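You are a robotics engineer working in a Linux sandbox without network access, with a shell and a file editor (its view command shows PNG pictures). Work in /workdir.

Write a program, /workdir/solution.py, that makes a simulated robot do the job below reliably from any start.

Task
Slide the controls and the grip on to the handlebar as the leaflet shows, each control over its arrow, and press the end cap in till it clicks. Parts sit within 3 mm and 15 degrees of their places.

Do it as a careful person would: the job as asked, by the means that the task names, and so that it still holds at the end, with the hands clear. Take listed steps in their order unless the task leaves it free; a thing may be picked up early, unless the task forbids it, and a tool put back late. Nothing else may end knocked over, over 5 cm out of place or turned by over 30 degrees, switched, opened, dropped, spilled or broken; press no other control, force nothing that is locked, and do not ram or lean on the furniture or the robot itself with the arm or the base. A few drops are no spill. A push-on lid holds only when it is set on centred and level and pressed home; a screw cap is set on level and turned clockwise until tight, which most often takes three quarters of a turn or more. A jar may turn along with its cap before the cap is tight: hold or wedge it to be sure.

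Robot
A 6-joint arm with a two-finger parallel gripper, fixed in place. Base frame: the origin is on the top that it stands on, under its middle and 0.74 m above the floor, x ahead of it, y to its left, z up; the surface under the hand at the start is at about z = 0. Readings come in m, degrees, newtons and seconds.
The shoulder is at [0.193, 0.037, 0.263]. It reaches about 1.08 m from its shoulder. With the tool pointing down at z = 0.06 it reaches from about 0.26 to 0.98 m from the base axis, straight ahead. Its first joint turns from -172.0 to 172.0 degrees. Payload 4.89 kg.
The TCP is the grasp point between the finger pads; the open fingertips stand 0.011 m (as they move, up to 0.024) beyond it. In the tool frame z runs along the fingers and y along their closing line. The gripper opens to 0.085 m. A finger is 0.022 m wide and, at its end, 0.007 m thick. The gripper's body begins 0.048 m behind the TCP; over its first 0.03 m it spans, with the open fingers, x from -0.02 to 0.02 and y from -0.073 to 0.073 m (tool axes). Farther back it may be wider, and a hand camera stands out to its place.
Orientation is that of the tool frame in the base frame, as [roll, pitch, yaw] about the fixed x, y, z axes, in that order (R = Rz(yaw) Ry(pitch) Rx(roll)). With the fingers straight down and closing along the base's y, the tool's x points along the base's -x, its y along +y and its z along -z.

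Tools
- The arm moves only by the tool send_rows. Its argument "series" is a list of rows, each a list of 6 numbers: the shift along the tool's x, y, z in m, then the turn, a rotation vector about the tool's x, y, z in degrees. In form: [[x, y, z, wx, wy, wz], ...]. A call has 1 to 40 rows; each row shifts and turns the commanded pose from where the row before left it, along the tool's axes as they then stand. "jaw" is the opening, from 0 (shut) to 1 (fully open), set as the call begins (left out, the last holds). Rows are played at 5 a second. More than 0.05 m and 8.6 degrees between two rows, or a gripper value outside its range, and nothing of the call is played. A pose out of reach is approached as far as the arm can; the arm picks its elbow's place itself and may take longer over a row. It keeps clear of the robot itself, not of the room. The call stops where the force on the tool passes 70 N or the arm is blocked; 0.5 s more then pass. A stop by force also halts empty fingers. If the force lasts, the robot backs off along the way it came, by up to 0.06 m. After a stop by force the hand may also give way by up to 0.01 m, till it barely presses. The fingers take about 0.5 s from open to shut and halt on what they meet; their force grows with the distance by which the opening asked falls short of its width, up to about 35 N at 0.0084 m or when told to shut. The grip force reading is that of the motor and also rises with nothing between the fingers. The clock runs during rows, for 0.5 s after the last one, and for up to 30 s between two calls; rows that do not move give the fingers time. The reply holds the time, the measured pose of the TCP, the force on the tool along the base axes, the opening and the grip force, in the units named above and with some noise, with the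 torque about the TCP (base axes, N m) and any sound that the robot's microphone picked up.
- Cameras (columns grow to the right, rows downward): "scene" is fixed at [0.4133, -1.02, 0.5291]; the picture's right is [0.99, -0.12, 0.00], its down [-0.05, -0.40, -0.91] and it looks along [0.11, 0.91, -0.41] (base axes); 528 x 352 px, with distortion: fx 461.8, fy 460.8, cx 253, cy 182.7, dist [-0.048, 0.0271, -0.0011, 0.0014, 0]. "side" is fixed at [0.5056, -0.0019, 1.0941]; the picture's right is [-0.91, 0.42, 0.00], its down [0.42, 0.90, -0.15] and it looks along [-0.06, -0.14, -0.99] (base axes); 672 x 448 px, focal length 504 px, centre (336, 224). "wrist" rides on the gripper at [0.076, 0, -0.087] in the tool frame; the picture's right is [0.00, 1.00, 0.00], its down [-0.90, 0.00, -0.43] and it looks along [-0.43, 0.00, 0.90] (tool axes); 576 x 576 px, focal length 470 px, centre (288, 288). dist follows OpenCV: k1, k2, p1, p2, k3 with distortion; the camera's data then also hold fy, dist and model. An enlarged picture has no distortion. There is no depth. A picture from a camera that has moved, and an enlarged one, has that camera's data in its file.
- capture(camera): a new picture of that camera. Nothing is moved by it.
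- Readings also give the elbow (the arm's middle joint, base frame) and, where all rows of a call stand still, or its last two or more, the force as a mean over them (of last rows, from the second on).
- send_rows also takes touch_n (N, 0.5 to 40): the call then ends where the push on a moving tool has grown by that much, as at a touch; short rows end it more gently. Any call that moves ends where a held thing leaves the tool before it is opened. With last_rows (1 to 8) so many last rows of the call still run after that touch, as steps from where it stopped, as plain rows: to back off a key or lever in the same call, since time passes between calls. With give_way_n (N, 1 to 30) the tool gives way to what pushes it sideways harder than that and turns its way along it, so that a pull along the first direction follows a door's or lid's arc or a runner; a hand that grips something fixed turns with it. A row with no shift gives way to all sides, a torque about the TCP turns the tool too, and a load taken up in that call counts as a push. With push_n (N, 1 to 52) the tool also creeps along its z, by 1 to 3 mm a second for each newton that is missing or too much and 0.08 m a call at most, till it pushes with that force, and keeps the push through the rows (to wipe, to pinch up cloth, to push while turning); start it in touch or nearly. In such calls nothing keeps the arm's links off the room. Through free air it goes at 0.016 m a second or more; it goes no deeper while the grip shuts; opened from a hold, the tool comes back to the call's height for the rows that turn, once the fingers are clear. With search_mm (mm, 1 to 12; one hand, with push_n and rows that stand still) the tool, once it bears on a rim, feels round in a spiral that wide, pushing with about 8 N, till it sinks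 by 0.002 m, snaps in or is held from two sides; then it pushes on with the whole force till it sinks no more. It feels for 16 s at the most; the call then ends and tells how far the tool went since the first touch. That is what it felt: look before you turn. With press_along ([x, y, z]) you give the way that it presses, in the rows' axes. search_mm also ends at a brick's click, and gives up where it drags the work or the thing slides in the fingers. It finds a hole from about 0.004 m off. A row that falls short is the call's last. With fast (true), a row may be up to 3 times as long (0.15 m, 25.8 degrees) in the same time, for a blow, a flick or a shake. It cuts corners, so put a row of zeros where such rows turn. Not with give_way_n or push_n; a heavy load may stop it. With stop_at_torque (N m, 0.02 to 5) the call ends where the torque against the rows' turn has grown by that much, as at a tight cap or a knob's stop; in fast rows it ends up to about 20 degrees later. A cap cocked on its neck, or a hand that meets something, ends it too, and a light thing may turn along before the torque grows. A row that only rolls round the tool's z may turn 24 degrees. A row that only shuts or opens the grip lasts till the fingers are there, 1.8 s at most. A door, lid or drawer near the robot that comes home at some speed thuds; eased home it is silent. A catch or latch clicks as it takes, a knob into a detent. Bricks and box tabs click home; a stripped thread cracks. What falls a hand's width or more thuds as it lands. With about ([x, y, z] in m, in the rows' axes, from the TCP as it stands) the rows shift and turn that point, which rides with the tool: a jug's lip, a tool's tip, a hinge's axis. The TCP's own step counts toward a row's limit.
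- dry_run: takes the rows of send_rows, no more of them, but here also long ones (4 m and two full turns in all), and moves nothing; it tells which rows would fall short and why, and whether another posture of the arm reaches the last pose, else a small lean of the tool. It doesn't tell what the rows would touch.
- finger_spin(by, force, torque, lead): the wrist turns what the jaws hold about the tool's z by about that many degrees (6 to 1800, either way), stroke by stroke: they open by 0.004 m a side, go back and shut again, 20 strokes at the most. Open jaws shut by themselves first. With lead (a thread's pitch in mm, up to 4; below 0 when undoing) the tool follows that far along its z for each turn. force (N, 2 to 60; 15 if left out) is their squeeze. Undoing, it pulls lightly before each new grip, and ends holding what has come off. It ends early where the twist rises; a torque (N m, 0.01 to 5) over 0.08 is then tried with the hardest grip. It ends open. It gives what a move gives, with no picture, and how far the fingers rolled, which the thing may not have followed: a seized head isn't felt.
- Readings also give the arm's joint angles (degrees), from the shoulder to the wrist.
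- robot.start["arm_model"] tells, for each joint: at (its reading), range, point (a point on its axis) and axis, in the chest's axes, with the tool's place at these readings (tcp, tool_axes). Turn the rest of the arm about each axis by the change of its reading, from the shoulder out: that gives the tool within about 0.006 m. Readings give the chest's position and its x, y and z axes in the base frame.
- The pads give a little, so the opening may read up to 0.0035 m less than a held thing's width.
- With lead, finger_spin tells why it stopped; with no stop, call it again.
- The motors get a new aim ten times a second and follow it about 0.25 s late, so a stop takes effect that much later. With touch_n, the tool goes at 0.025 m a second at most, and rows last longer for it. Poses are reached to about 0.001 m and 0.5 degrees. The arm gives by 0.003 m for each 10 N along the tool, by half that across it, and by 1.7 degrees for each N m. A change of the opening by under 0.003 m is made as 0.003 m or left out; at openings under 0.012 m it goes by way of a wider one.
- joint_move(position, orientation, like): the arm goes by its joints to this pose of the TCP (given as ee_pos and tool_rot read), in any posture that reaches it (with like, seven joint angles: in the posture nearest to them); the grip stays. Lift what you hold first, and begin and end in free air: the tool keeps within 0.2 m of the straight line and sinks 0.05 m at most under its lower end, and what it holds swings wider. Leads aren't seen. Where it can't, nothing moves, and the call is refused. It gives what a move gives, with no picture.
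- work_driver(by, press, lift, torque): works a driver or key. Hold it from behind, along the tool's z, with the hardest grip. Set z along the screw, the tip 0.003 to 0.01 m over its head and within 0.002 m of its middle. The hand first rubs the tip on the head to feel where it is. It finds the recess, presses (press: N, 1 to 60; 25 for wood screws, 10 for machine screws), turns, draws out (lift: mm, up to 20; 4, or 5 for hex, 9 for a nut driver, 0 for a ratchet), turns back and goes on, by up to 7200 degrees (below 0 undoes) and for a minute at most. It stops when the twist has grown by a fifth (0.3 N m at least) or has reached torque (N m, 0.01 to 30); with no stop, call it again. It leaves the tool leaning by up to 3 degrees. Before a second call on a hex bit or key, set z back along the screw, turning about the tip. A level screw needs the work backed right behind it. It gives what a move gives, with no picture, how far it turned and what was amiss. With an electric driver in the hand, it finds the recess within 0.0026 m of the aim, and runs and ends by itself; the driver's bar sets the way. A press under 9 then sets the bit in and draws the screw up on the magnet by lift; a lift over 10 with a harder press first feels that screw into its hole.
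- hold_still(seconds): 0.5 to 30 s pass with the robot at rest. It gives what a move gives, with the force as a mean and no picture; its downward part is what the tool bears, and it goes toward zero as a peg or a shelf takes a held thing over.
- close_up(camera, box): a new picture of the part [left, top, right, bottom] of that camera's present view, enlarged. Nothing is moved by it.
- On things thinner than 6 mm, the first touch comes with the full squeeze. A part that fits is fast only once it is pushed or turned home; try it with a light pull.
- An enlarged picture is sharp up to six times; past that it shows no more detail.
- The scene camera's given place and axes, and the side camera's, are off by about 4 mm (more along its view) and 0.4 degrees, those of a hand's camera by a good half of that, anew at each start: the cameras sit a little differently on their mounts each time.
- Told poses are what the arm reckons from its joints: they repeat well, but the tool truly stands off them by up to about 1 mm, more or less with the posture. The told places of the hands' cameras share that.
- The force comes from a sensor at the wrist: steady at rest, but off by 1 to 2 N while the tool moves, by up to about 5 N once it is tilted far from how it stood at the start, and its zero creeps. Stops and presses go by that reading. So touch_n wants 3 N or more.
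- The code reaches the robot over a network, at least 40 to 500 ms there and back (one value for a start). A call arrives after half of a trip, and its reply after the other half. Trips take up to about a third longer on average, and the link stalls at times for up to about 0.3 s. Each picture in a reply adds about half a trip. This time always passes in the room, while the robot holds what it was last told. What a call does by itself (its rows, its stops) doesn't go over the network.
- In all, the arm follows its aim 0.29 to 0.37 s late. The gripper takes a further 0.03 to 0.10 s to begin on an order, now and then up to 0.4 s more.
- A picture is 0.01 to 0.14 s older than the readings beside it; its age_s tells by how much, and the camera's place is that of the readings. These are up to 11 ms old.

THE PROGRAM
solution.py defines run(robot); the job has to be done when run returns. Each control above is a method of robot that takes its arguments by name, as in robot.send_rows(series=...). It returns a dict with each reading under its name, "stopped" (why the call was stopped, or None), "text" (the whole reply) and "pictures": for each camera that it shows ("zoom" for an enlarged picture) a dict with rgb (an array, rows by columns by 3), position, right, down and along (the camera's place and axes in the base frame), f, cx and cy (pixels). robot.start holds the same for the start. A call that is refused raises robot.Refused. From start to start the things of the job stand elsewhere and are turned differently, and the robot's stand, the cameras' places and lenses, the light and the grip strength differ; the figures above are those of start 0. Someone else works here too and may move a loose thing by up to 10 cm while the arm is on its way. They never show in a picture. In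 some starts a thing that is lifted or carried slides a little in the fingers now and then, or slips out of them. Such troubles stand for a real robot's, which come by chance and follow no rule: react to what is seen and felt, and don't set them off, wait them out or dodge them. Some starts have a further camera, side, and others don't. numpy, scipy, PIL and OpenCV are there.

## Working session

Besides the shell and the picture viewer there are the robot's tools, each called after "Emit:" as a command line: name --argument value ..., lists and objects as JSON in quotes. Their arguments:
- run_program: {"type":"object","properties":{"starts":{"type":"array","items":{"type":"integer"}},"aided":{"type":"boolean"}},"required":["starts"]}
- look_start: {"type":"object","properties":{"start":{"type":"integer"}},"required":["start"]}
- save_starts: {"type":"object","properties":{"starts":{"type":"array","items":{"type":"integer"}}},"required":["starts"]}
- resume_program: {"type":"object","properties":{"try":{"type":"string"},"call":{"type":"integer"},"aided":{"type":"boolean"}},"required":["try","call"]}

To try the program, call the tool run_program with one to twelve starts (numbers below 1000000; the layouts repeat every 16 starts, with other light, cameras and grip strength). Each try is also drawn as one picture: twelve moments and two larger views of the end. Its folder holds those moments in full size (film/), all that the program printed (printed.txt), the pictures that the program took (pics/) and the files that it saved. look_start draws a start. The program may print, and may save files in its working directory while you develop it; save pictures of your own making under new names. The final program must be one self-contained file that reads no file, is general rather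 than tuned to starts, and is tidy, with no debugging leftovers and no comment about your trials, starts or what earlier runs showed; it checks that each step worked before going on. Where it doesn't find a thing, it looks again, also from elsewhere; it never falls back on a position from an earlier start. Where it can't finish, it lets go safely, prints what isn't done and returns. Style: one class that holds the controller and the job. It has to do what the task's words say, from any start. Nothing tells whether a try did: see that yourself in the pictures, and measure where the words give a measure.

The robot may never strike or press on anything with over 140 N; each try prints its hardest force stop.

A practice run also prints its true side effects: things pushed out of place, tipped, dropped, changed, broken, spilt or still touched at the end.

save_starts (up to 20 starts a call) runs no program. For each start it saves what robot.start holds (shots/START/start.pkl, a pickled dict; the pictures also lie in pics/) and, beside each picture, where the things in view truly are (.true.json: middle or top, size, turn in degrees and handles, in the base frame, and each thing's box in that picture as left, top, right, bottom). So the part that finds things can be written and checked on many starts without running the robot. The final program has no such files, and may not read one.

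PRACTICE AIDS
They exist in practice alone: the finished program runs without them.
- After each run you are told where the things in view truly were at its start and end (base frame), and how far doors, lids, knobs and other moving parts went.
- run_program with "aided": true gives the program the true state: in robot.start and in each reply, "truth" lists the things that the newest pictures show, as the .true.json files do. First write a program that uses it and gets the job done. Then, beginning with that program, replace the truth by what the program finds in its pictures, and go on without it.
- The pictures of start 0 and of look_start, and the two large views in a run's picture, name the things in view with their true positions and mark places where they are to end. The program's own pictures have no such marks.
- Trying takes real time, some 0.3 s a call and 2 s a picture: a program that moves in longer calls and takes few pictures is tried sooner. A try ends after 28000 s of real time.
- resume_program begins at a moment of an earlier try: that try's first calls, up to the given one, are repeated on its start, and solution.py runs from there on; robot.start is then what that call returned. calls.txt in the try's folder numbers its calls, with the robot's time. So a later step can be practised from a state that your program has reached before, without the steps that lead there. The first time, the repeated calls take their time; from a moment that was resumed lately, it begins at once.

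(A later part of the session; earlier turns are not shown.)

```bash
cd /workdir; cat src/b_vision.py src/c_arm.py
```

```text
# ----------------------------------------------------------------------------------- vision

def make_view(picture, white=None, distance=0.5):
    """Sort a picture's pixels by colour.  distance is roughly how far off the things are."""
    rgb = cv2.GaussianBlur(picture["rgb"].astype(np.float32), (0, 0), 0.7)
    if white is None:
        white = np.percentile(rgb.reshape(-1, 3), 80, axis=0)
    rgb *= (np.mean(white) / white).astype(np.float32)
    hue, saturation, value = cv2.split(cv2.cvtColor(rgb, cv2.COLOR_RGB2HSV))
    small = cv2.resize(value, None, fx=1 / 8, fy=1 / 8, interpolation=cv2.INTER_AREA)
    span = int(0.05 * picture["f"] / distance / 8) | 1
    light = cv2.blur(cv2.morphologyEx(small, cv2.MORPH_CLOSE, np.ones((span, span))), (span, span))
    light = cv2.resize(np.maximum(light, 0.55 * np.percentile(small, 85)), value.shape[::-1])
    vivid = (saturation > 0.36) & (saturation * value > 0.1 * light)
    labels = np.select(
        [vivid & ((hue < 13) | (hue > 335)), vivid & (hue < 33), vivid & (hue < 65) & (saturation > 0.45),
         vivid & (hue > 95) & (hue < 175), vivid & (hue > 190) & (hue < 250), value < 0.36 * light],
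        [RED, BROWN, YELLOW, GREEN, BLUE, BLACK], PLAIN).astype(np.uint8)
    red, green, blue = cv2.split(rgb)
    warm = (red - blue) / (red + blue + 0.1 * light)
    ruddy = (red - green) / (red + green + 0.1 * light)
    signals = {BLACK: -np.minimum(value / light, 0.8) / 0.5, YELLOW: warm / 0.45, BROWN: warm / 0.3,
               BLUE: -warm / 0.45, RED: ruddy / 0.5, GREEN: -ruddy / 0.3}
    axes = np.c_[picture["right"], picture["down"], picture["along"]]
    return SimpleNamespace(
        pose=frame(picture["position"], axes), f=picture["f"], raw=picture["rgb"], labels=labels, signals=signals,
        centre=np.array([picture["cx"], picture["cy"]]) - 0.5, hidden=np.zeros_like(labels))


def project(view, points):
    """Pixels and depths of points of the base frame."""
    local = (np.asarray(points) - view.pose[:3, 3]) @ view.pose[:3, :3]
    depth = np.maximum(local[..., 2], 0.005)
    return view.centre + view.f * local[..., :2] / depth[..., None], depth


def on_level(view, pixel, height):
    """The point at this height that the pixel shows."""
    ray = view.pose[:3, :3] @ np.r_[(pixel - view.centre) / view.f, 1]
    return view.pose[:3, 3] + ray * (height - view.pose[2, 3]) / min(ray[2], -0.05)


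def sample(image, pixels, outside=0):
    grid = np.asarray(pixels, np.float32).reshape(len(pixels), -1, 2)
    blend = cv2.INTER_NEAREST if image.dtype == np.uint8 else cv2.INTER_LINEAR
    return cv2.remap(image, grid, None, blend, borderValue=outside).reshape(np.shape(pixels)[:-1] + image.shape[2:])


def draw(shape, pose, view, size=None):
    """The shape's colours as the view would show them, and each piece's outline as corner numbers."""
    canvas = np.zeros(size or view.labels.shape, np.uint8)
    pixels = project(view, apply(pose, shape.corners))[0].astype(np.float32)
    fine = np.round(pixels * 16).astype(np.int32)
    outlines = {}
    for k in np.argsort(-project(view, apply(pose, shape.centres))[1]):
        first, last = shape.spans[k]
        outlines[k] = first + cv2.convexHull(pixels[first:last], returnPoints=False)[:, 0]
        cv2.fillConvexPoly(canvas, fine[outlines[k]], shape.colours[k], shift=4)
    return canvas, outlines


def grown(mask, pixels):
    width = 2 * max(1, int(round(pixels))) + 1
    return cv2.dilate((mask > 0).astype(np.uint8), np.ones((width, width), np.uint8))


def edge_matches(shape, pose, view, reach):
    """Points of the shape's outline, their normals and the picture's edges within reach of them."""
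    canvas, outlines = draw(shape, pose, view)
    pixels, depth = project(view, apply(pose, shape.corners))
    scale = view.f / np.median(depth)
    a = np.concatenate(list(outlines.values()))
    b = np.concatenate([np.roll(o, -1) for o in outlines.values()])
    colours = np.concatenate([np.full(len(o), shape.colours[k]) for k, o in outlines.items()])
    along = pixels[b] - pixels[a]
    length = norm(along, axis=1) + 1e-9
    marks = np.r_[0, np.cumsum(length)]
    spots = np.arange(0.5, marks[-1], max(2.0, 1.2 * MM * scale))
    side = np.searchsorted(marks, spots) - 1
    share = ((spots - marks[side]) / length[side])[:, None]
    points = shape.corners[a[side]] * (1 - share) + shape.corners[b[side]] * share
    normals = along[side][:, ::-1] * [1, -1] / length[side, None]
    at = project(view, apply(pose, points))[0]
    colours = colours[side]
    keep = (sample(canvas, at + 2.2 * normals, 1) == 0) & (sample(canvas, at - normals) == colours)
    keep &= (sample(view.hidden, at, 1) == 0) & (colours != GREY)
    points, normals, at, colours = points[keep], normals[keep], at[keep], colours[keep]
    found, strength = at.copy(), np.zeros(len(at))
    pitch = max(1.0, reach * scale / 30)
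    half = int(np.ceil(max(reach * scale / pitch, 2))) + 3
    offsets = np.arange(-half, half + 1) * pitch
    for colour in set(colours):
        rows = np.flatnonzero(colours == colour)
        lines = at[rows, None] + offsets[:, None] * normals[rows, None]
        profile = sample(view.signals[colour], lines, np.nan)
        drop = np.nan_to_num(profile[:, :-4] + profile[:, 1:-3] - profile[:, 3:-1] - profile[:, 4:]) / 2
        drop *= sample(view.hidden, lines[:, 2:-2], 1) == 0
        nearness = 1 - 0.5 * (offsets[2:-2] / offsets[-1]) ** 2
        peak = 1 + np.argmax((drop * nearness)[:, 1:-1], axis=1)
        before, top, after = (drop[np.arange(len(rows)), peak + k] for k in (-1, 0, 1))
        between = np.clip((after - before) / np.maximum(4 * top - 2 * before - 2 * after, 1e-6), -1, 1)
        found[rows] += (offsets[peak + 2] + between * pitch)[:, None] * normals[rows]
        strength[rows] = np.clip((top - 0.12) / 0.3, 0, 1)
    return SimpleNamespace(points=points, normals=normals, found=found, strength=strength, scale=scale)


def refine(shape, pose, views, play, reaches=(6, 4, 2.5, 1.5, 1, 0.7), axes=np.eye(3), lens=False):
    """Fit the shape's outline to the views' edges.

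    play is how far the pose may be off (mm and degrees, along the axes) and reaches how far
    each round looks (mm).  With lens, the camera's error on its mount is fitted too.  Gives the
    pose, the share of the outline that lies on an edge, and the camera's error.
    """
    play = np.r_[play, [2, 2, 2, 0.3, 0.3, 0.3] * lens] * np.tile([MM] * 3 + [1] * 3, 1 + lens)
    guess = np.zeros(len(play))
    pivot = frame(apply(pose, shape.middle), axes)

    def state(x):
        fix = twist(x[6:] * play[6:]) if lens else np.eye(4)
        return pivot @ twist(x[:6] * play[:6]) @ inv(pivot) @ pose, fix

    def gaps(x):
        placed, fix = state(x)
        return np.concatenate([
            np.sum(m.normals * (project(v, apply(v.pose @ inv(v.pose @ fix) @ placed, m.points))[0]
                                - m.found), axis=1) / m.scale for v, m in zip(views, matches)])

    for reach in np.array(reaches) * MM:
        placed, fix = state(guess)
        matches = [edge_matches(shape, v.pose @ inv(v.pose @ fix) @ placed, v, reach) for v in views]
        strength = np.concatenate([m.strength for m in matches])
        if strength.sum() < 12:
            return pose, 0.0, np.eye(4)
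        for _ in range(3):
            gap = gaps(guess)
            slope = np.array([gaps(guess + d) - gap for d in 0.01 * np.eye(len(play))]).T / 0.01
            weight = strength / (1 + (gap / (0.35 * reach)) ** 2) / (0.6 * reach) ** 2
            guess -= np.linalg.solve(slope.T * weight @ slope + np.eye(len(play)), slope.T * weight @ gap + guess)
    near = np.maximum(0.5 * MM, np.concatenate([np.full(len(m.points), 1 / m.scale) for m in matches]))
    placed, fix = state(guess)
    return placed, float(np.mean((strength > 0.2) & (np.abs(gaps(guess)) < near))), fix


def find_label(view):
    """The best match of the stand's coloured arrows in a view: its merit and the stand's pose."""
    cell = 2.5 * MM
    x, y = np.meshgrid(*[np.arange(-1.0, 1.0, cell)] * 2)
    labels = sample(view.labels, project(view, np.dstack([x, y, np.full_like(x, LABEL_TOP)]))[0])
    spots = {}
    for colour, weight in ((GREEN, 0.6), (BLUE, 0.3), (YELLOW, 0.3)):
        mask = (labels == colour).astype(np.float32)
        spots[colour] = weight * np.maximum(cv2.blur(mask, (5, 5)) - 1.5 * cv2.blur(mask, (23, 23)), 0)
    best = (0.0, np.eye(4))
    for yaw in range(0, 360, 5):
        offsets = {c: np.round(turn(z=yaw + ARROWS[c])[:2, 0] * 31 * MM / cell).astype(int) for c in spots}
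        merit = sum(np.roll(spots[c], -offsets[c], (1, 0)) for c in spots)
        at = np.unravel_index(np.argmax(merit), merit.shape)
        if merit[at] > best[0]:
            best = (float(merit[at]), frame((x[at], y[at], 0)) @ turn(z=yaw))
    return best


def agreement(canvas, labels, hidden):
    """How well a drawn shape covers pixels of its colours and no others, at each place in a window."""
    size = np.sqrt(np.count_nonzero(canvas))
    filled = cv2.morphologyEx(grown(canvas, 0), cv2.MORPH_CLOSE, np.ones((int(size * 0.7) | 1,) * 2),
                              borderType=cv2.BORDER_CONSTANT, borderValue=0)
    rim = (grown(canvas, 0.2 * size) > 0) & (filled == 0)
    bore = (filled > 0) & (grown(canvas, 0) == 0)
    total, merit = 0.0, 0.0
    for colour in set(np.unique(canvas)) - {PLAIN, GREY}:
        weight = 1.0 if colour == BLACK else 2.0
        want = canvas == colour
        total += weight * want.sum()
        kernel = weight * (want - 0.8 * (rim | (bore & (colour != BLACK))) - 0.8 * ((canvas > 0) & ~want
                                                                                 & (colour != BLACK)))
        seen = np.where(hidden > 0, 0.3, labels == colour)
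        merit = merit + cv2.matchTemplate(seen.astype(np.float32), kernel.astype(np.float32), cv2.TM_CCORR)
    return merit / max(total, 1)


def find_part(name, view, place, level, rests):
    """Try the part in these ways of lying near a place: (merit, rest, pose), best first."""
    shape, found = SHAPES[name], []
    pixel, depth = project(view, place)
    shrink = depth / view.f / (1.1 * MM)
    span, slack = int(shape.radius / MM) + 12, 28
    reach = np.arange(-span - slack, span + slack + 1) / shrink
    window = pixel + np.dstack(np.meshgrid(reach, reach))
    labels, hidden = sample(view.labels, window), sample(view.hidden, window, 1)
    small = SimpleNamespace(pose=view.pose, f=view.f * shrink, centre=(view.centre - pixel) * shrink + span)
    for up in rests:
        for yaw in range(0, 360, 360 if name in ROUND and not any(up[:2]) else 15):
            pose = resting(shape, up, yaw, place, level)
            canvas = draw(shape, pose, small, (2 * span + 1,) * 2)[0]
            _, merit, _, at = cv2.minMaxLoc(agreement(canvas, labels, hidden))
            height = apply(pose, shape.middle)[2]
            slid = on_level(view, pixel + (np.array(at) - slack) / shrink, height) - on_level(view, pixel, height)
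            found.append((merit, up, frame(slid) @ pose))
    return sorted(found, key=lambda match: -match[0])


def resting(shape, up, yaw, place, level):
    """The shape lying with its own direction up on top, its middle over the place."""
    pose = turn(z=yaw) @ swing(up, UP)
    middle = apply(pose, shape.middle)
    lowest = apply(pose, shape.corners)[:, 2].min()
    return frame((place[0] - middle[0], place[1] - middle[1], level - lowest)) @ pose


def blobs(view, colour):
    """Where patches of this colour lie, taken to be at about a part's height."""
    mask = ((view.labels == colour) & (view.hidden == 0)).astype(np.uint8)
    thickness = cv2.distanceTransform(cv2.morphologyEx(mask, cv2.MORPH_CLOSE, np.ones((3, 3))), cv2.DIST_L2, 3)
    scale = view.f / view.pose[2, 3]
    weight = cv2.GaussianBlur(grown(thickness > 1.8 * MM * scale, 0).astype(np.float32), (0, 0), 0.012 * scale)
    places = []
    while len(places) < 14:
        _, most, _, at = cv2.minMaxLoc(weight)
        if most < 0.08:
            break
        places.append(on_level(view, np.array(at), 0.02))
        cv2.circle(weight, at, int(0.045 * scale), 0, -1)
    return places


# ----------------------------------------------------------------------------- arm and hand

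SHOULDER = np.array([0.06, 0.0, 0.263])
UPPER_ARM, FOREARM, WRIST_SIDE, WRIST_LINK, HAND_LENGTH = 0.425, 0.392, 0.134, 0.1, 0.242
JOINT_RANGE = np.array([[-167, 167], [-92, 109], [14, 158], [-63, 270], [12, 168], [-171, 171]])
OPEN = 0.085
CAMERA_SLANT = 25.5


def arm_at(joints):
    """The tool's pose at these joint angles, and balls (x, y, z, radius) that cover the arm."""
    swivel, lift, bend, pitch, side, roll = np.radians(joints)
    out = np.array([np.cos(swivel), np.sin(swivel), 0])
    left = np.array([-out[1], out[0], 0])
    elbow = SHOULDER + UPPER_ARM * (np.sin(lift) * out + np.cos(lift) * UP)
    forward = np.sin(lift + bend) * out + np.cos(lift + bend) * UP
    wrist = elbow + FOREARM * forward
    slope = lift + bend - pitch
    link = np.cos(slope) * out - np.sin(slope) * UP
    normal = np.sin(slope) * out + np.cos(slope) * UP
    z = np.cos(side) * left - np.sin(side) * normal
    across = np.sin(side) * left + np.cos(side) * normal
    x = -np.cos(roll) * link + np.sin(roll) * across
    y = np.cos(roll) * across + np.sin(roll) * link
    knee = wrist + WRIST_SIDE * left
    palm = knee + WRIST_LINK * link
    limbs = [(elbow + 0.138 * left, (SHOULDER + elbow) / 2 + 0.138 * left, 0.068, 4),
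             (elbow, wrist + 0.02 * forward, 0.066, 10), (wrist, knee, 0.062, 4),
             (knee - 0.02 * link, palm - 0.02 * z, 0.058, 4), (palm, palm + 0.11 * z, 0.048, 5)]
    balls = np.concatenate([np.linspace([*a, r], [*b, r], n) for a, b, r, n in limbs])
    return frame(palm + HAND_LENGTH * z, np.c_[x, y, z]), balls


def joints_for(tool):
    """The joint angles, elbow up, that put the tool at this pose; None if it is out of reach."""
    x, z = tool[:3, 0], tool[:3, 2]
    palm = tool[:3, 3] - HAND_LENGTH * z - SHOULDER
    if norm(palm[:2]) < 0.2:
        return None
    swivel = np.arctan2(palm[1], palm[0]) - np.arcsin(WRIST_SIDE / norm(palm[:2]))
    out = np.array([np.cos(swivel), np.sin(swivel), 0])
    left = np.array([-out[1], out[0], 0])
    side = np.arccos(np.clip(z @ left, -1, 1))
    slope = np.arctan2(-z @ out, -z[2])
    link = np.cos(slope) * out - np.sin(slope) * UP
    roll = np.arctan2(-x @ np.cross(z, link), -x @ link)
    wrist = palm - WRIST_LINK * link
    cosine = ((wrist @ out) ** 2 + wrist[2] ** 2 - UPPER_ARM ** 2 - FOREARM ** 2) / (2 * UPPER_ARM * FOREARM)
    if abs(cosine) >= 1:
        return None
    bend = np.arccos(cosine)
    lift = np.arctan2(wrist @ out, wrist[2]) - np.arctan2(FOREARM * np.sin(bend), UPPER_ARM + FOREARM * cosine)
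    joints = np.degrees([swivel, lift, bend, lift + bend - slope, side, roll])
    return joints if np.all((joints > JOINT_RANGE[:, 0]) & (joints < JOINT_RANGE[:, 1])) else None


def fingertip(opening):
    """How far the fingertips stand beyond the TCP."""
    return (24 - 0.925 * (57.15 - np.sqrt(57.15 ** 2 - (opening / MM / 2 - 5) ** 2))) * MM


@functools.lru_cache(maxsize=None)
def hand_at(opening):
    """Boxes that cover the hand, points on them, and the fingers alone as points and as a shape."""
    gap, tip = opening / MM / 2, fingertip(opening) / MM
    finger = np.array([[(-11, 11), (gap, gap + 7), (tip - 37.5, tip)],
                       [(-10, 10), (gap + 7, gap + 14), (tip - 37.5, tip - 7)],
                       [(-15, 15), (gap + 2, gap + 26), (tip - 55, tip - 37.5)]])
    mirrored = finger.copy()
    mirrored[:, 1] = -finger[:, 1, ::-1]
    knuckle = 63 + gap / 4
    boxes = np.concatenate([finger, mirrored, [
        [(-20, 20), (-knuckle, knuckle), (-95, tip - 70)], [(-20, 20), (-gap - 34, gap + 34), (-60, tip - 55)],
        [(-38, 38), (-38, 38), (-130, -88)], [(-56, -30), (-19, 19), (-120, -80)],
        [(35, 65), (-8, 8), (-125, -98)], [(62, 90), (-16, 16), (-115, -80)], [(62, 100), (-16, 16), (-115, -92)]]])

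    def edges(chosen, count):
        corners = np.array([list(itertools.product(*box)) for box in chosen]) * MM
        pairs = [(i, i | bit) for i in range(8) for bit in (1, 2, 4) if not i & bit]
        return np.concatenate([np.linspace(corners[:, i], corners[:, j], count).reshape(-1, 3) for i, j in pairs])

    tips = np.unique(edges(boxes[[0, 1, 3, 4]], 5), axis=0)
    tips = tips[tips[:, 2] > (tip - 20) * MM]
    return SimpleNamespace(
        boxes=boxes * MM, tips=tips, points=np.r_[tips, np.unique(edges(boxes, 3), axis=0)],
        shape=solid(*[block(*box, GREY) for box in boxes[:8]], spacing=200))


def box_gaps(points, boxes):
    """Each point's distance from the nearest of the boxes, below zero inside one."""
    beyond = np.maximum(boxes[:, :, 0] - points[:, None], points[:, None] - boxes[:, :, 1])
    outside = np.sqrt(np.sum(np.maximum(beyond, 0) ** 2, axis=2))
    return np.min(outside + np.minimum(beyond.max(axis=2), 0), axis=1)


# Table, board, back wall and side wall in the kit's frame; the stand's plate in its own; the
# leaflet leaning behind the board; the robot's pedestal and mast in the base frame.
BENCH = np.array([[(-2, 2), (-2, 2), (-1, 0)], [(-0.3115, 0.3115), (-0.1315, 0.1115), (-1, 0.009)],
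                  [(-2, 2), (0.33, 1), (0, 2)], [(0.6, 1), (-2, 2), (0, 2)], [(-1, -0.55), (-0.02, 1), (0, 0.13)]])
PLATE = np.array([[(-0.074, 0.074), (-0.074, 0.074), (-1, LABEL_TOP)]])
LEAFLET = np.array([[(-0.55, -0.02), (0, 0.4), (-0.1, 0.335)]])
LEAFLET_POSE = frame((0, 0.128, 0)) @ turn(x=-34)
PEDESTAL = np.array([[(-0.13, 0.16), (-0.23, 0.135), (0, 0.105)], [(-0.13, -0.04), (-0.225, -0.135), (0, 2)],
                     [(-0.03, 0.15), (-0.09, 0.09), (0, 0.34)]])


# ----------------------------------------------------------------------------------- grasps

def pinch(centre, closing, width, *contact):
    """Two opposite places on a part: their middle, the closing line, and where the pads bear (mm)."""
    line = np.concatenate([np.linspace(a, b, 21) for a, b in zip(contact[::2], contact[1::2])])
    return SimpleNamespace(centre=np.array(centre) * MM, closing=np.array(closing, float),
                           width=width * MM, contact=line * MM)


def round_pinches(width, low, high, centre, azimuths=(0,)):
    return [pinch((0, 0, centre), turn(z=a)[:3, 1], width, (0, 0, low), (0, 0, high)) for a in azimuths]


ASKEW = (0, -20, 20, -38, 38)
PINCHES = {
    "display": [pinch((29.2, 0, 21), (0, 1, 0), 41.8, (26, 0, 3), (26, 0, 31), (32.5, 0, 3), (32.5, 0, 31))]
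    + round_pinches(30.8, 0, 20, 10),
    "bell": round_pinches(30.8, 0, 14, 7, ASKEW),
    "lever": round_pinches(30.8, 0, 20, 10, ASKEW)
    + [pinch((53, 0, 70), (1, 0, 0.04), 10.4, (53, -5, 58), (53, 5, 82))],
    "throttle": round_pinches(38.7, 0, 22, 11, ASKEW),
    "collar": round_pinches(34.8, 0, 10, 5),
    "grip": round_pinches(32.6, 0, 90, 76) + round_pinches(32, 0, 90, 45),
    "cap": round_pinches(32, 14, 22, 20),
}


@functools.lru_cache(maxsize=None)
def grasps(name):
    """(pinch, the tool's pose in the part's frame) for the ways in which the hand fits round a part."""
    found = []
    for where in PINCHES[name]:
        y = where.closing / norm(where.closing)
        x = np.cross(y, -UP) / norm(np.cross(y, -UP))
        hand = hand_at(round(where.width + 0.003, 4))
        for side, lean in itertools.product((0, 180), np.arange(-180, 180, 7.5)):
            if side and name in ROUND:
                continue
            tool = frame(where.centre, np.c_[x, y, np.cross(x, y)]) @ turn(z=side) @ turn(y=lean)
            tool = tool @ frame((0, 0, 0.0095 - fingertip(where.width)))
            if abs(lean) < 70:
                lowest = 0.015 if name == "cap" else 0.002
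                tool = raised(tool, max(0, lowest - apply(tool, hand.tips)[:, 2].min()))
            if box_gaps(apply(inv(tool), SHAPES[name].skin), hand.boxes).min() > 0.7 * MM:
                found.append((where, tool))
    return found


def bearing(where, tool):
    """How long a stretch of the part (mm) the pads bear on, with the tool at this pose on it."""
    x, _, z = apply(inv(tool), where.contact).T
    covered = where.contact[(np.abs(x) < 0.0105) & (z < fingertip(where.width) - 0.5 * MM) & (z > -0.014)]
    return norm(np.ptp(covered, axis=0)) / MM if len(covered) else 0.0


def twins(name, pose):
    """The poses that can't be told from this one."""
    if name not in ROUND:
        return [pose]
    up = pose[2, :3]
    if norm(up[:2]) > 0.05:
        pose = pose @ turn(z=heading(up))
    ends = [pose]
    if name != "cap":
        ends.append(pose @ frame(2 * SHAPES[name].middle * UP) @ turn(y=180))
    return [end @ turn(z=yaw) for end in ends for yaw in range(0, 360, 30)]
```

```bash
cd /workdir; cat src/d_job.py
```

```text
# -------------------------------------------------------------------------------------- job

ORDER = ("display", "bell", "lever", "throttle", "collar", "grip", "cap")
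# Each part's place on the bar: the height of its lower end, and the arrow that it points along.
SEATS = {"display": (49, 270), "bell": (69, 180), "lever": (83, 90), "throttle": (103, 0),
         "collar": (125, 0), "grip": (135, 0), "cap": (212, 0)}
STILL = [0.0] * 6


class HandlebarFitter:
    """Finds the kit with the cameras and fits its parts one by one.

    A step that doesn't work out raises RuntimeError; the part is then put down and looked for anew.
    """

    def __init__(self, robot):
        self.robot = robot
        self.read(robot.start)
        self.asked = self.tool
        camera = robot.start["pictures"]["wrist"]
        self.lens = inv(self.tool) @ make_view(camera).pose
        self.focal, self.pixels = camera["f"], camera["rgb"].shape[0]
        self.lens_fix = np.eye(4)
        self.white = None
        self.jaw = OPEN
        self.kit = self.stand = None
        self.loose, self.fitted = {}, {}
        self.held = None
        self.survey_count = 0

    # ---- moving

    def read(self, reply):
        self.reply = reply
        self.tool = frame(reply["ee_pos"], Rotation.from_euler("xyz", reply["tool_rot"], degrees=True).as_matrix())
        self.joints = np.array(reply["joint angles"])[[0, 1, 3, 4, 5, 6]]

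    def send(self, rows, **options):
        """Play rows, keeping track of the pose asked for; gives why they were stopped, if they were."""
        for first in range(0, len(rows), 40):
            series = [[float(v) for v in row] for row in rows[first:first + 40]]
            self.read(self.robot.send_rows(series=series, **options))
            if self.reply["stopped"] or "push_n" in options:
                self.asked = self.tool
                return self.reply["stopped"]
            self.asked = functools.reduce(np.matmul, map(twist, series), self.asked)
        return None

    def slide(self, goal, stride=0.02, **options):
        """Go straight to a pose; gives why the move was stopped, if it was."""
        change = step_between(self.asked, goal)
        count = int(max(norm(change[:3]) / stride, norm(change[3:]) / 6)) + 1
        poses = [self.asked @ twist(change * k / count) for k in range(count + 1)]
        return self.send([step_between(a, b) for a, b in zip(poses, poses[1:])], **options)

    def feel(self):
        """The force on the tool at rest."""
        self.send([STILL] * 3)
        return np.array(self.reply.get("mean force", self.reply["contact_force"]))

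    def set_jaw(self, opening):
        self.jaw = round(min(opening, OPEN), 3)
        self.send([STILL] * 4, jaw=self.jaw / OPEN)

    def travel(self, goal):
        """Go to a pose by a way that keeps clear of everything known."""
        way = self.route(self.joints, joints_for(goal))
        if way is None:
            raise RuntimeError("there is no free way for the arm")
        rows, last = [], self.asked
        for start, end in zip(way, way[1:]):
            for count in itertools.count(1):
                poses = [arm_at(joints)[0] for joints in np.linspace(start, end, count + 1)[1:]]
                steps = np.array([step_between(a, b) for a, b in zip([last] + poses, poses)])
                if norm(steps[:, :3], axis=1).max() < 0.045 and norm(steps[:, 3:], axis=1).max() < 8.4:
                    break
            rows += [*steps, STILL]
            last = poses[-1]
        stopped = self.send(rows)
        left = step_between(self.asked, self.tool)
        self.asked = self.asked @ twist(left * (1 if norm(left[:3]) > 0.002 else 0.3))
        if stopped or norm(step_between(self.tool, goal)[:3]) > 0.006:
            raise RuntimeError(f"the arm didn't arrive ({stopped})")

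    # ---- keeping clear

    def things(self, without=None, close=None):
        """Points on the bar and the parts, with the room to leave round each.  close is (name, pose)."""
        sets = [(apply(self.stand, BAR.skin), 0)]
        sets += [(apply(pose, SHAPES[n].skin), 0) for n, pose in self.fitted.items() if n != without]
        sets += [(apply(pose, SHAPES[n].skin), 0.004) for n, pose in self.loose.items() if n != without]
        if close:
            sets.append((apply(close[1], SHAPES[close[0]].skin), 0))
        points = np.concatenate([p for p, _ in sets])
        return SimpleNamespace(points=points, tree=cKDTree(points),
                               room=np.concatenate([np.full(len(p), room) for p, room in sets]))

    def floor(self, points, spread=0.0):
        """The height of the table, the board or the stand's plate under the points."""
        level = np.zeros(np.shape(points)[:-1])
        for pose, box in ((self.kit, BENCH[1]), (self.stand, PLATE[0])):
            local = apply(inv(pose), points)[..., :2]
            level = np.where(np.all((local > box[:2, 0] - spread) & (local < box[:2, 1] + spread), axis=-1),
                             box[2, 1], level)
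        return level

    def room_gaps(self, points):
        return np.min([box_gaps(apply(inv(pose), points), boxes) for pose, boxes in (
            (self.kit, BENCH), (self.stand, PLATE), (self.kit @ LEAFLET_POSE, LEAFLET), (np.eye(4), PEDESTAL))], axis=0)

    def clearance(self, joints, opening, things, load=None):
        """The least gap between the arm, the hand or its load and anything else."""
        if joints is None:
            return -1.0
        tool, balls = arm_at(joints)
        hand = hand_at(round(opening, 3))
        local = apply(inv(tool), things.points)
        near = np.all((local > (-0.08, -0.1, -0.15)) & (local < (0.125, 0.1, 0.05)), axis=1)
        gaps = [0.025, self.room_gaps(apply(tool, hand.points)).min(),
                np.min(self.room_gaps(balls[:, :3]) - balls[:, 3]),
                np.min(things.tree.query(balls[:, :3], distance_upper_bound=0.1)[0] - balls[:, 3]),
                np.min(box_gaps(local[near], hand.boxes) - things.room[near], initial=1),
                np.min(box_gaps(apply(inv(tool), balls[:13, :3]), hand.boxes) - balls[:13, 3])]
        if load is not None:
            carried = apply(tool, load)
            gaps += [self.room_gaps(carried).min(), things.tree.query(carried, distance_upper_bound=0.03)[0].min()]
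        return min(gaps)

    def free_line(self, start, end, opening, things, margin=1.4 * MM):
        """Whether the hand can go straight from one pose to another."""
        change = step_between(start, end)
        return all(self.clearance(joints_for(start @ twist(change * k)), opening, things) > margin
                   for k in np.linspace(0, 1, int(norm(change[:3]) / 0.012) + 2))

    def load(self):
        return apply(self.held.pose, SHAPES[self.held.name].skin[::6]) if self.held else None

    def route(self, start, goal):
        """Joint angles to pass through: straight there, or with the arm lifted on the way."""
        if goal is None:
            return None
        things, load = self.things(), self.load()
        opening = self.held.width if self.held else self.jaw

        def gap(joints):
            inside = np.all((joints > JOINT_RANGE[:, 0] - 2) & (joints < JOINT_RANGE[:, 1] + 2))
            return self.clearance(joints if inside else None, opening, things, load)

        ends = [(joints, gap(joints) - MM) for joints in (start, goal)]

        @functools.lru_cache(maxsize=None)
        def free(a, b):
            for joints in np.linspace(a, b, int(np.max(np.abs(np.subtract(b, a)) * (1, 1, 1, 0.4, 0.4, 0.2)) / 1.2) + 2):
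                wanted = min(0.018, *(least + 0.001 * np.abs(joints - end).max() for end, least in ends))
                if gap(joints) < wanted:
                    return False
            return True

        lifts = [np.array([0, -a, b, b - a, 0, 0]) for a, b in
                 ((0, 0), (8, 0), (16, 0), (10, -14), (26, 0), (20, -25), (36, 0), (30, 25), (45, 10))]
        ways = [[start, start + a, goal + b, goal] for a, b in itertools.product(lifts, repeat=2)]
        ways.sort(key=lambda way: np.abs(np.diff(way, axis=0) * (1, 1, 1, 0.6, 0.6, 0.6)).max(axis=1).sum())
        middle = (start + goal) / 2
        chance = np.random.default_rng(0)
        ways += [[start, start + lifts[k % 3], middle + chance.normal((0, -25, 0, -25, 0, 0), (15, 15, 20, 25, 20, 40)),
                  goal + lifts[k // 3 % 3], goal] for k in range(45)]
        for way in ways:
            way = [tuple(joints) for k, joints in enumerate(way) if k == 0 or np.any(joints != way[k - 1])]
            if all(gap(np.array(joints)) > 0.01 for joints in way[1:-1]) and all(map(free, way, way[1:])):
                return way
        return None

    # ---- looking

    def aim(self, point, distance, azimuth, slant):
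        """The tool's pose that looks at a point from this azimuth, slant degrees off the vertical."""
        camera = hand_axes(azimuth, CAMERA_SLANT - slant) @ self.lens
        camera[:3, 3] = point - distance * camera[:3, 2]
        return camera @ inv(self.lens)

    def look_from(self, point, distance, slant, avoid=(), prefer=None, without=None):
        """Bring the camera to a free place with a free view of the point; gives the azimuth taken."""
        things, others = self.things(), self.things(without)
        options = []
        for azimuth, (further, steeper) in itertools.product(range(0, 360, 15), ((0, 0), (0.05, 0.15), (0.12, 0.4))):
            tool = self.aim(point, distance + further, azimuth, slant * (1 - steeper))
            joints = joints_for(tool)
            if joints is None:
                continue
            sight = np.linspace(point, (tool @ self.lens)[:3, 3], 24)[4:]
            cost = np.abs((joints - self.joints) * (1, 1, 1, 0.6, 0.6, 0.5)).max() + 900 * further
            cost += 8000 * max(0, 0.03 - others.tree.query(sight)[0].min()) + 200 * (self.room_gaps(sight).min() < 0.005)
            cost += sum(3 * max(0, 85 - abs((azimuth - used + 180) % 360 - 180)) for used in avoid)
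            if prefer is not None:
                cost += 3 * abs((azimuth - prefer + 180) % 360 - 180)
            options.append((cost, azimuth, tool, joints))
        for _, azimuth, tool, joints in sorted(options, key=lambda option: option[0]):
            if self.clearance(joints, self.jaw, things) > 0.02 and self.route(self.joints, joints):
                self.travel(tool)
                return azimuth
        raise RuntimeError("the camera can't get a view")

    def picture(self, point=None, size=None):
        """A view by the hand's camera, enlarged to this size round a point if one is given."""
        if point is None:
            picture, distance = self.robot.capture(camera="wrist")["pictures"]["wrist"], self.tool[2, 3] + 0.1
        else:
            local = apply(inv(self.tool @ self.lens), point)
            distance = local[2]
            half = int(np.clip(self.focal * size / distance / 2, self.pixels / 12, self.pixels / 2))
            u, v = np.clip(self.pixels / 2 + self.focal * local[:2] / distance, half, self.pixels - half).astype(int)
            box = [int(edge) for edge in (u - half, v - half, u + half, v + half)]
            picture = self.robot.close_up(camera="wrist", box=box)["pictures"]["zoom"]
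        view = make_view(picture, self.white, distance)
        view.pose = view.pose @ self.lens_fix
        view.tool = view.pose @ inv(self.lens)
        fingers = hand_at(round(float(self.reply["opening"]), 3)).shape
        view.fingers = view.hidden = grown(draw(fingers, view.tool, view)[0], 0.004 * view.f)
        return view

    def mask(self, view, without=None):
        """Mark what the fingers, the stand and the other parts cover in a view."""
        view.hidden = view.fingers.copy()
        others = [(SHAPES[n], pose) for n, pose in {**self.loose, **self.fitted}.items() if n != without]
        for shape, pose in [(BAR, self.stand)] + [(LABEL, self.stand)] * (without in SHAPES) + others:
            if apply(inv(view.pose) @ pose, shape.corners)[:, 2].min() > 0.01:
                view.hidden |= grown(draw(shape, pose, view)[0], 0.006 * view.f)
        return view

    # ---- finding the stand

    def glimpses(self):
        """Views in which the stand may show, the cheapest first."""
        for picture in self.robot.start["pictures"].values():
            yield make_view(picture, distance=1.0)
        for camera, picture in self.robot.start["pictures"].items():
            if camera != "wrist":
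                height, width = picture["rgb"].shape[:2]
                white = np.percentile(picture["rgb"].reshape(-1, 3), 80, axis=0)
                tiles = sorted(itertools.product((-1.5, -0.5, 0.5, 1.5), repeat=2), key=norm)
                for x, y in [(0, 0)] + tiles:
                    box = [int(size * (0.5 + 0.21 * at + 0.17 * side))
                           for side in (-1, 1) for size, at in ((width, x), (height, y))]
                    yield make_view(self.robot.close_up(camera=camera, box=box)["pictures"]["zoom"], white, 1.0)
        outward = self.tool[:3, 3] * (1, 1, 0) / norm(self.tool[:2, 3])
        self.slide(raised(self.tool, 0.5 - self.tool[2, 3]), 0.03)
        for azimuth in range(-150, 151, 50):
            self.slide(frame(0.42 * outward + 0.5 * UP) @ hand_axes(heading(outward) + 160 + azimuth, 0), 0.03)
            yield self.picture()

    def find_stand(self):
        """Find the stand, then fit its label from several sides; that also trues the hand's camera."""
        for view in self.glimpses():
            merit, self.stand = find_label(view)
            if merit > 0.6:
                break
        else:
            raise RuntimeError("the stand isn't to be seen")
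        self.kit = self.stand
        label = apply(self.stand, (0, 0, LABEL_TOP))
        self.look_from(label + self.stand[:3, :3] @ (0.05, 0.05, 0), 0.5, 0)
        view = self.picture()
        merit, stand = find_label(view)
        if merit < 0.55:
            raise RuntimeError("the stand isn't where it seemed to be")
        self.kit = self.stand = refine(LABEL, stand, [self.mask(view)], (5, 5, 0.1, 0.1, 0.1, 5), (8, 5, 3, 2))[0]
        blank = apply(self.stand, [(x, y, LABEL_TOP) for x in (-0.05, 0.05) for y in (-0.05, 0.05)])
        self.white = np.median(sample(view.raw, project(view, blank)[0]), axis=0)
        views, used = [], []
        for slant in (12, 30, 30, 12):
            used.append(self.look_from(apply(self.stand, (0, 0, LABEL_TOP)), 0.33, slant, used))
            views.append(self.mask(self.picture(apply(self.stand, (0, 0, LABEL_TOP)), 0.22)))
        stand, share, self.lens_fix = refine(LABEL, self.stand, views, (5, 5, 0.2, 0.03, 0.03, 5), lens=True)
        if share < 0.5:
            raise RuntimeError("the stand's label can't be made out")
        self.lens = self.lens @ self.lens_fix
        self.kit = self.stand = frame(stand[:3, 3] * (1, 1, 0)) @ turn(z=heading(stand[:3, 0]))
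```

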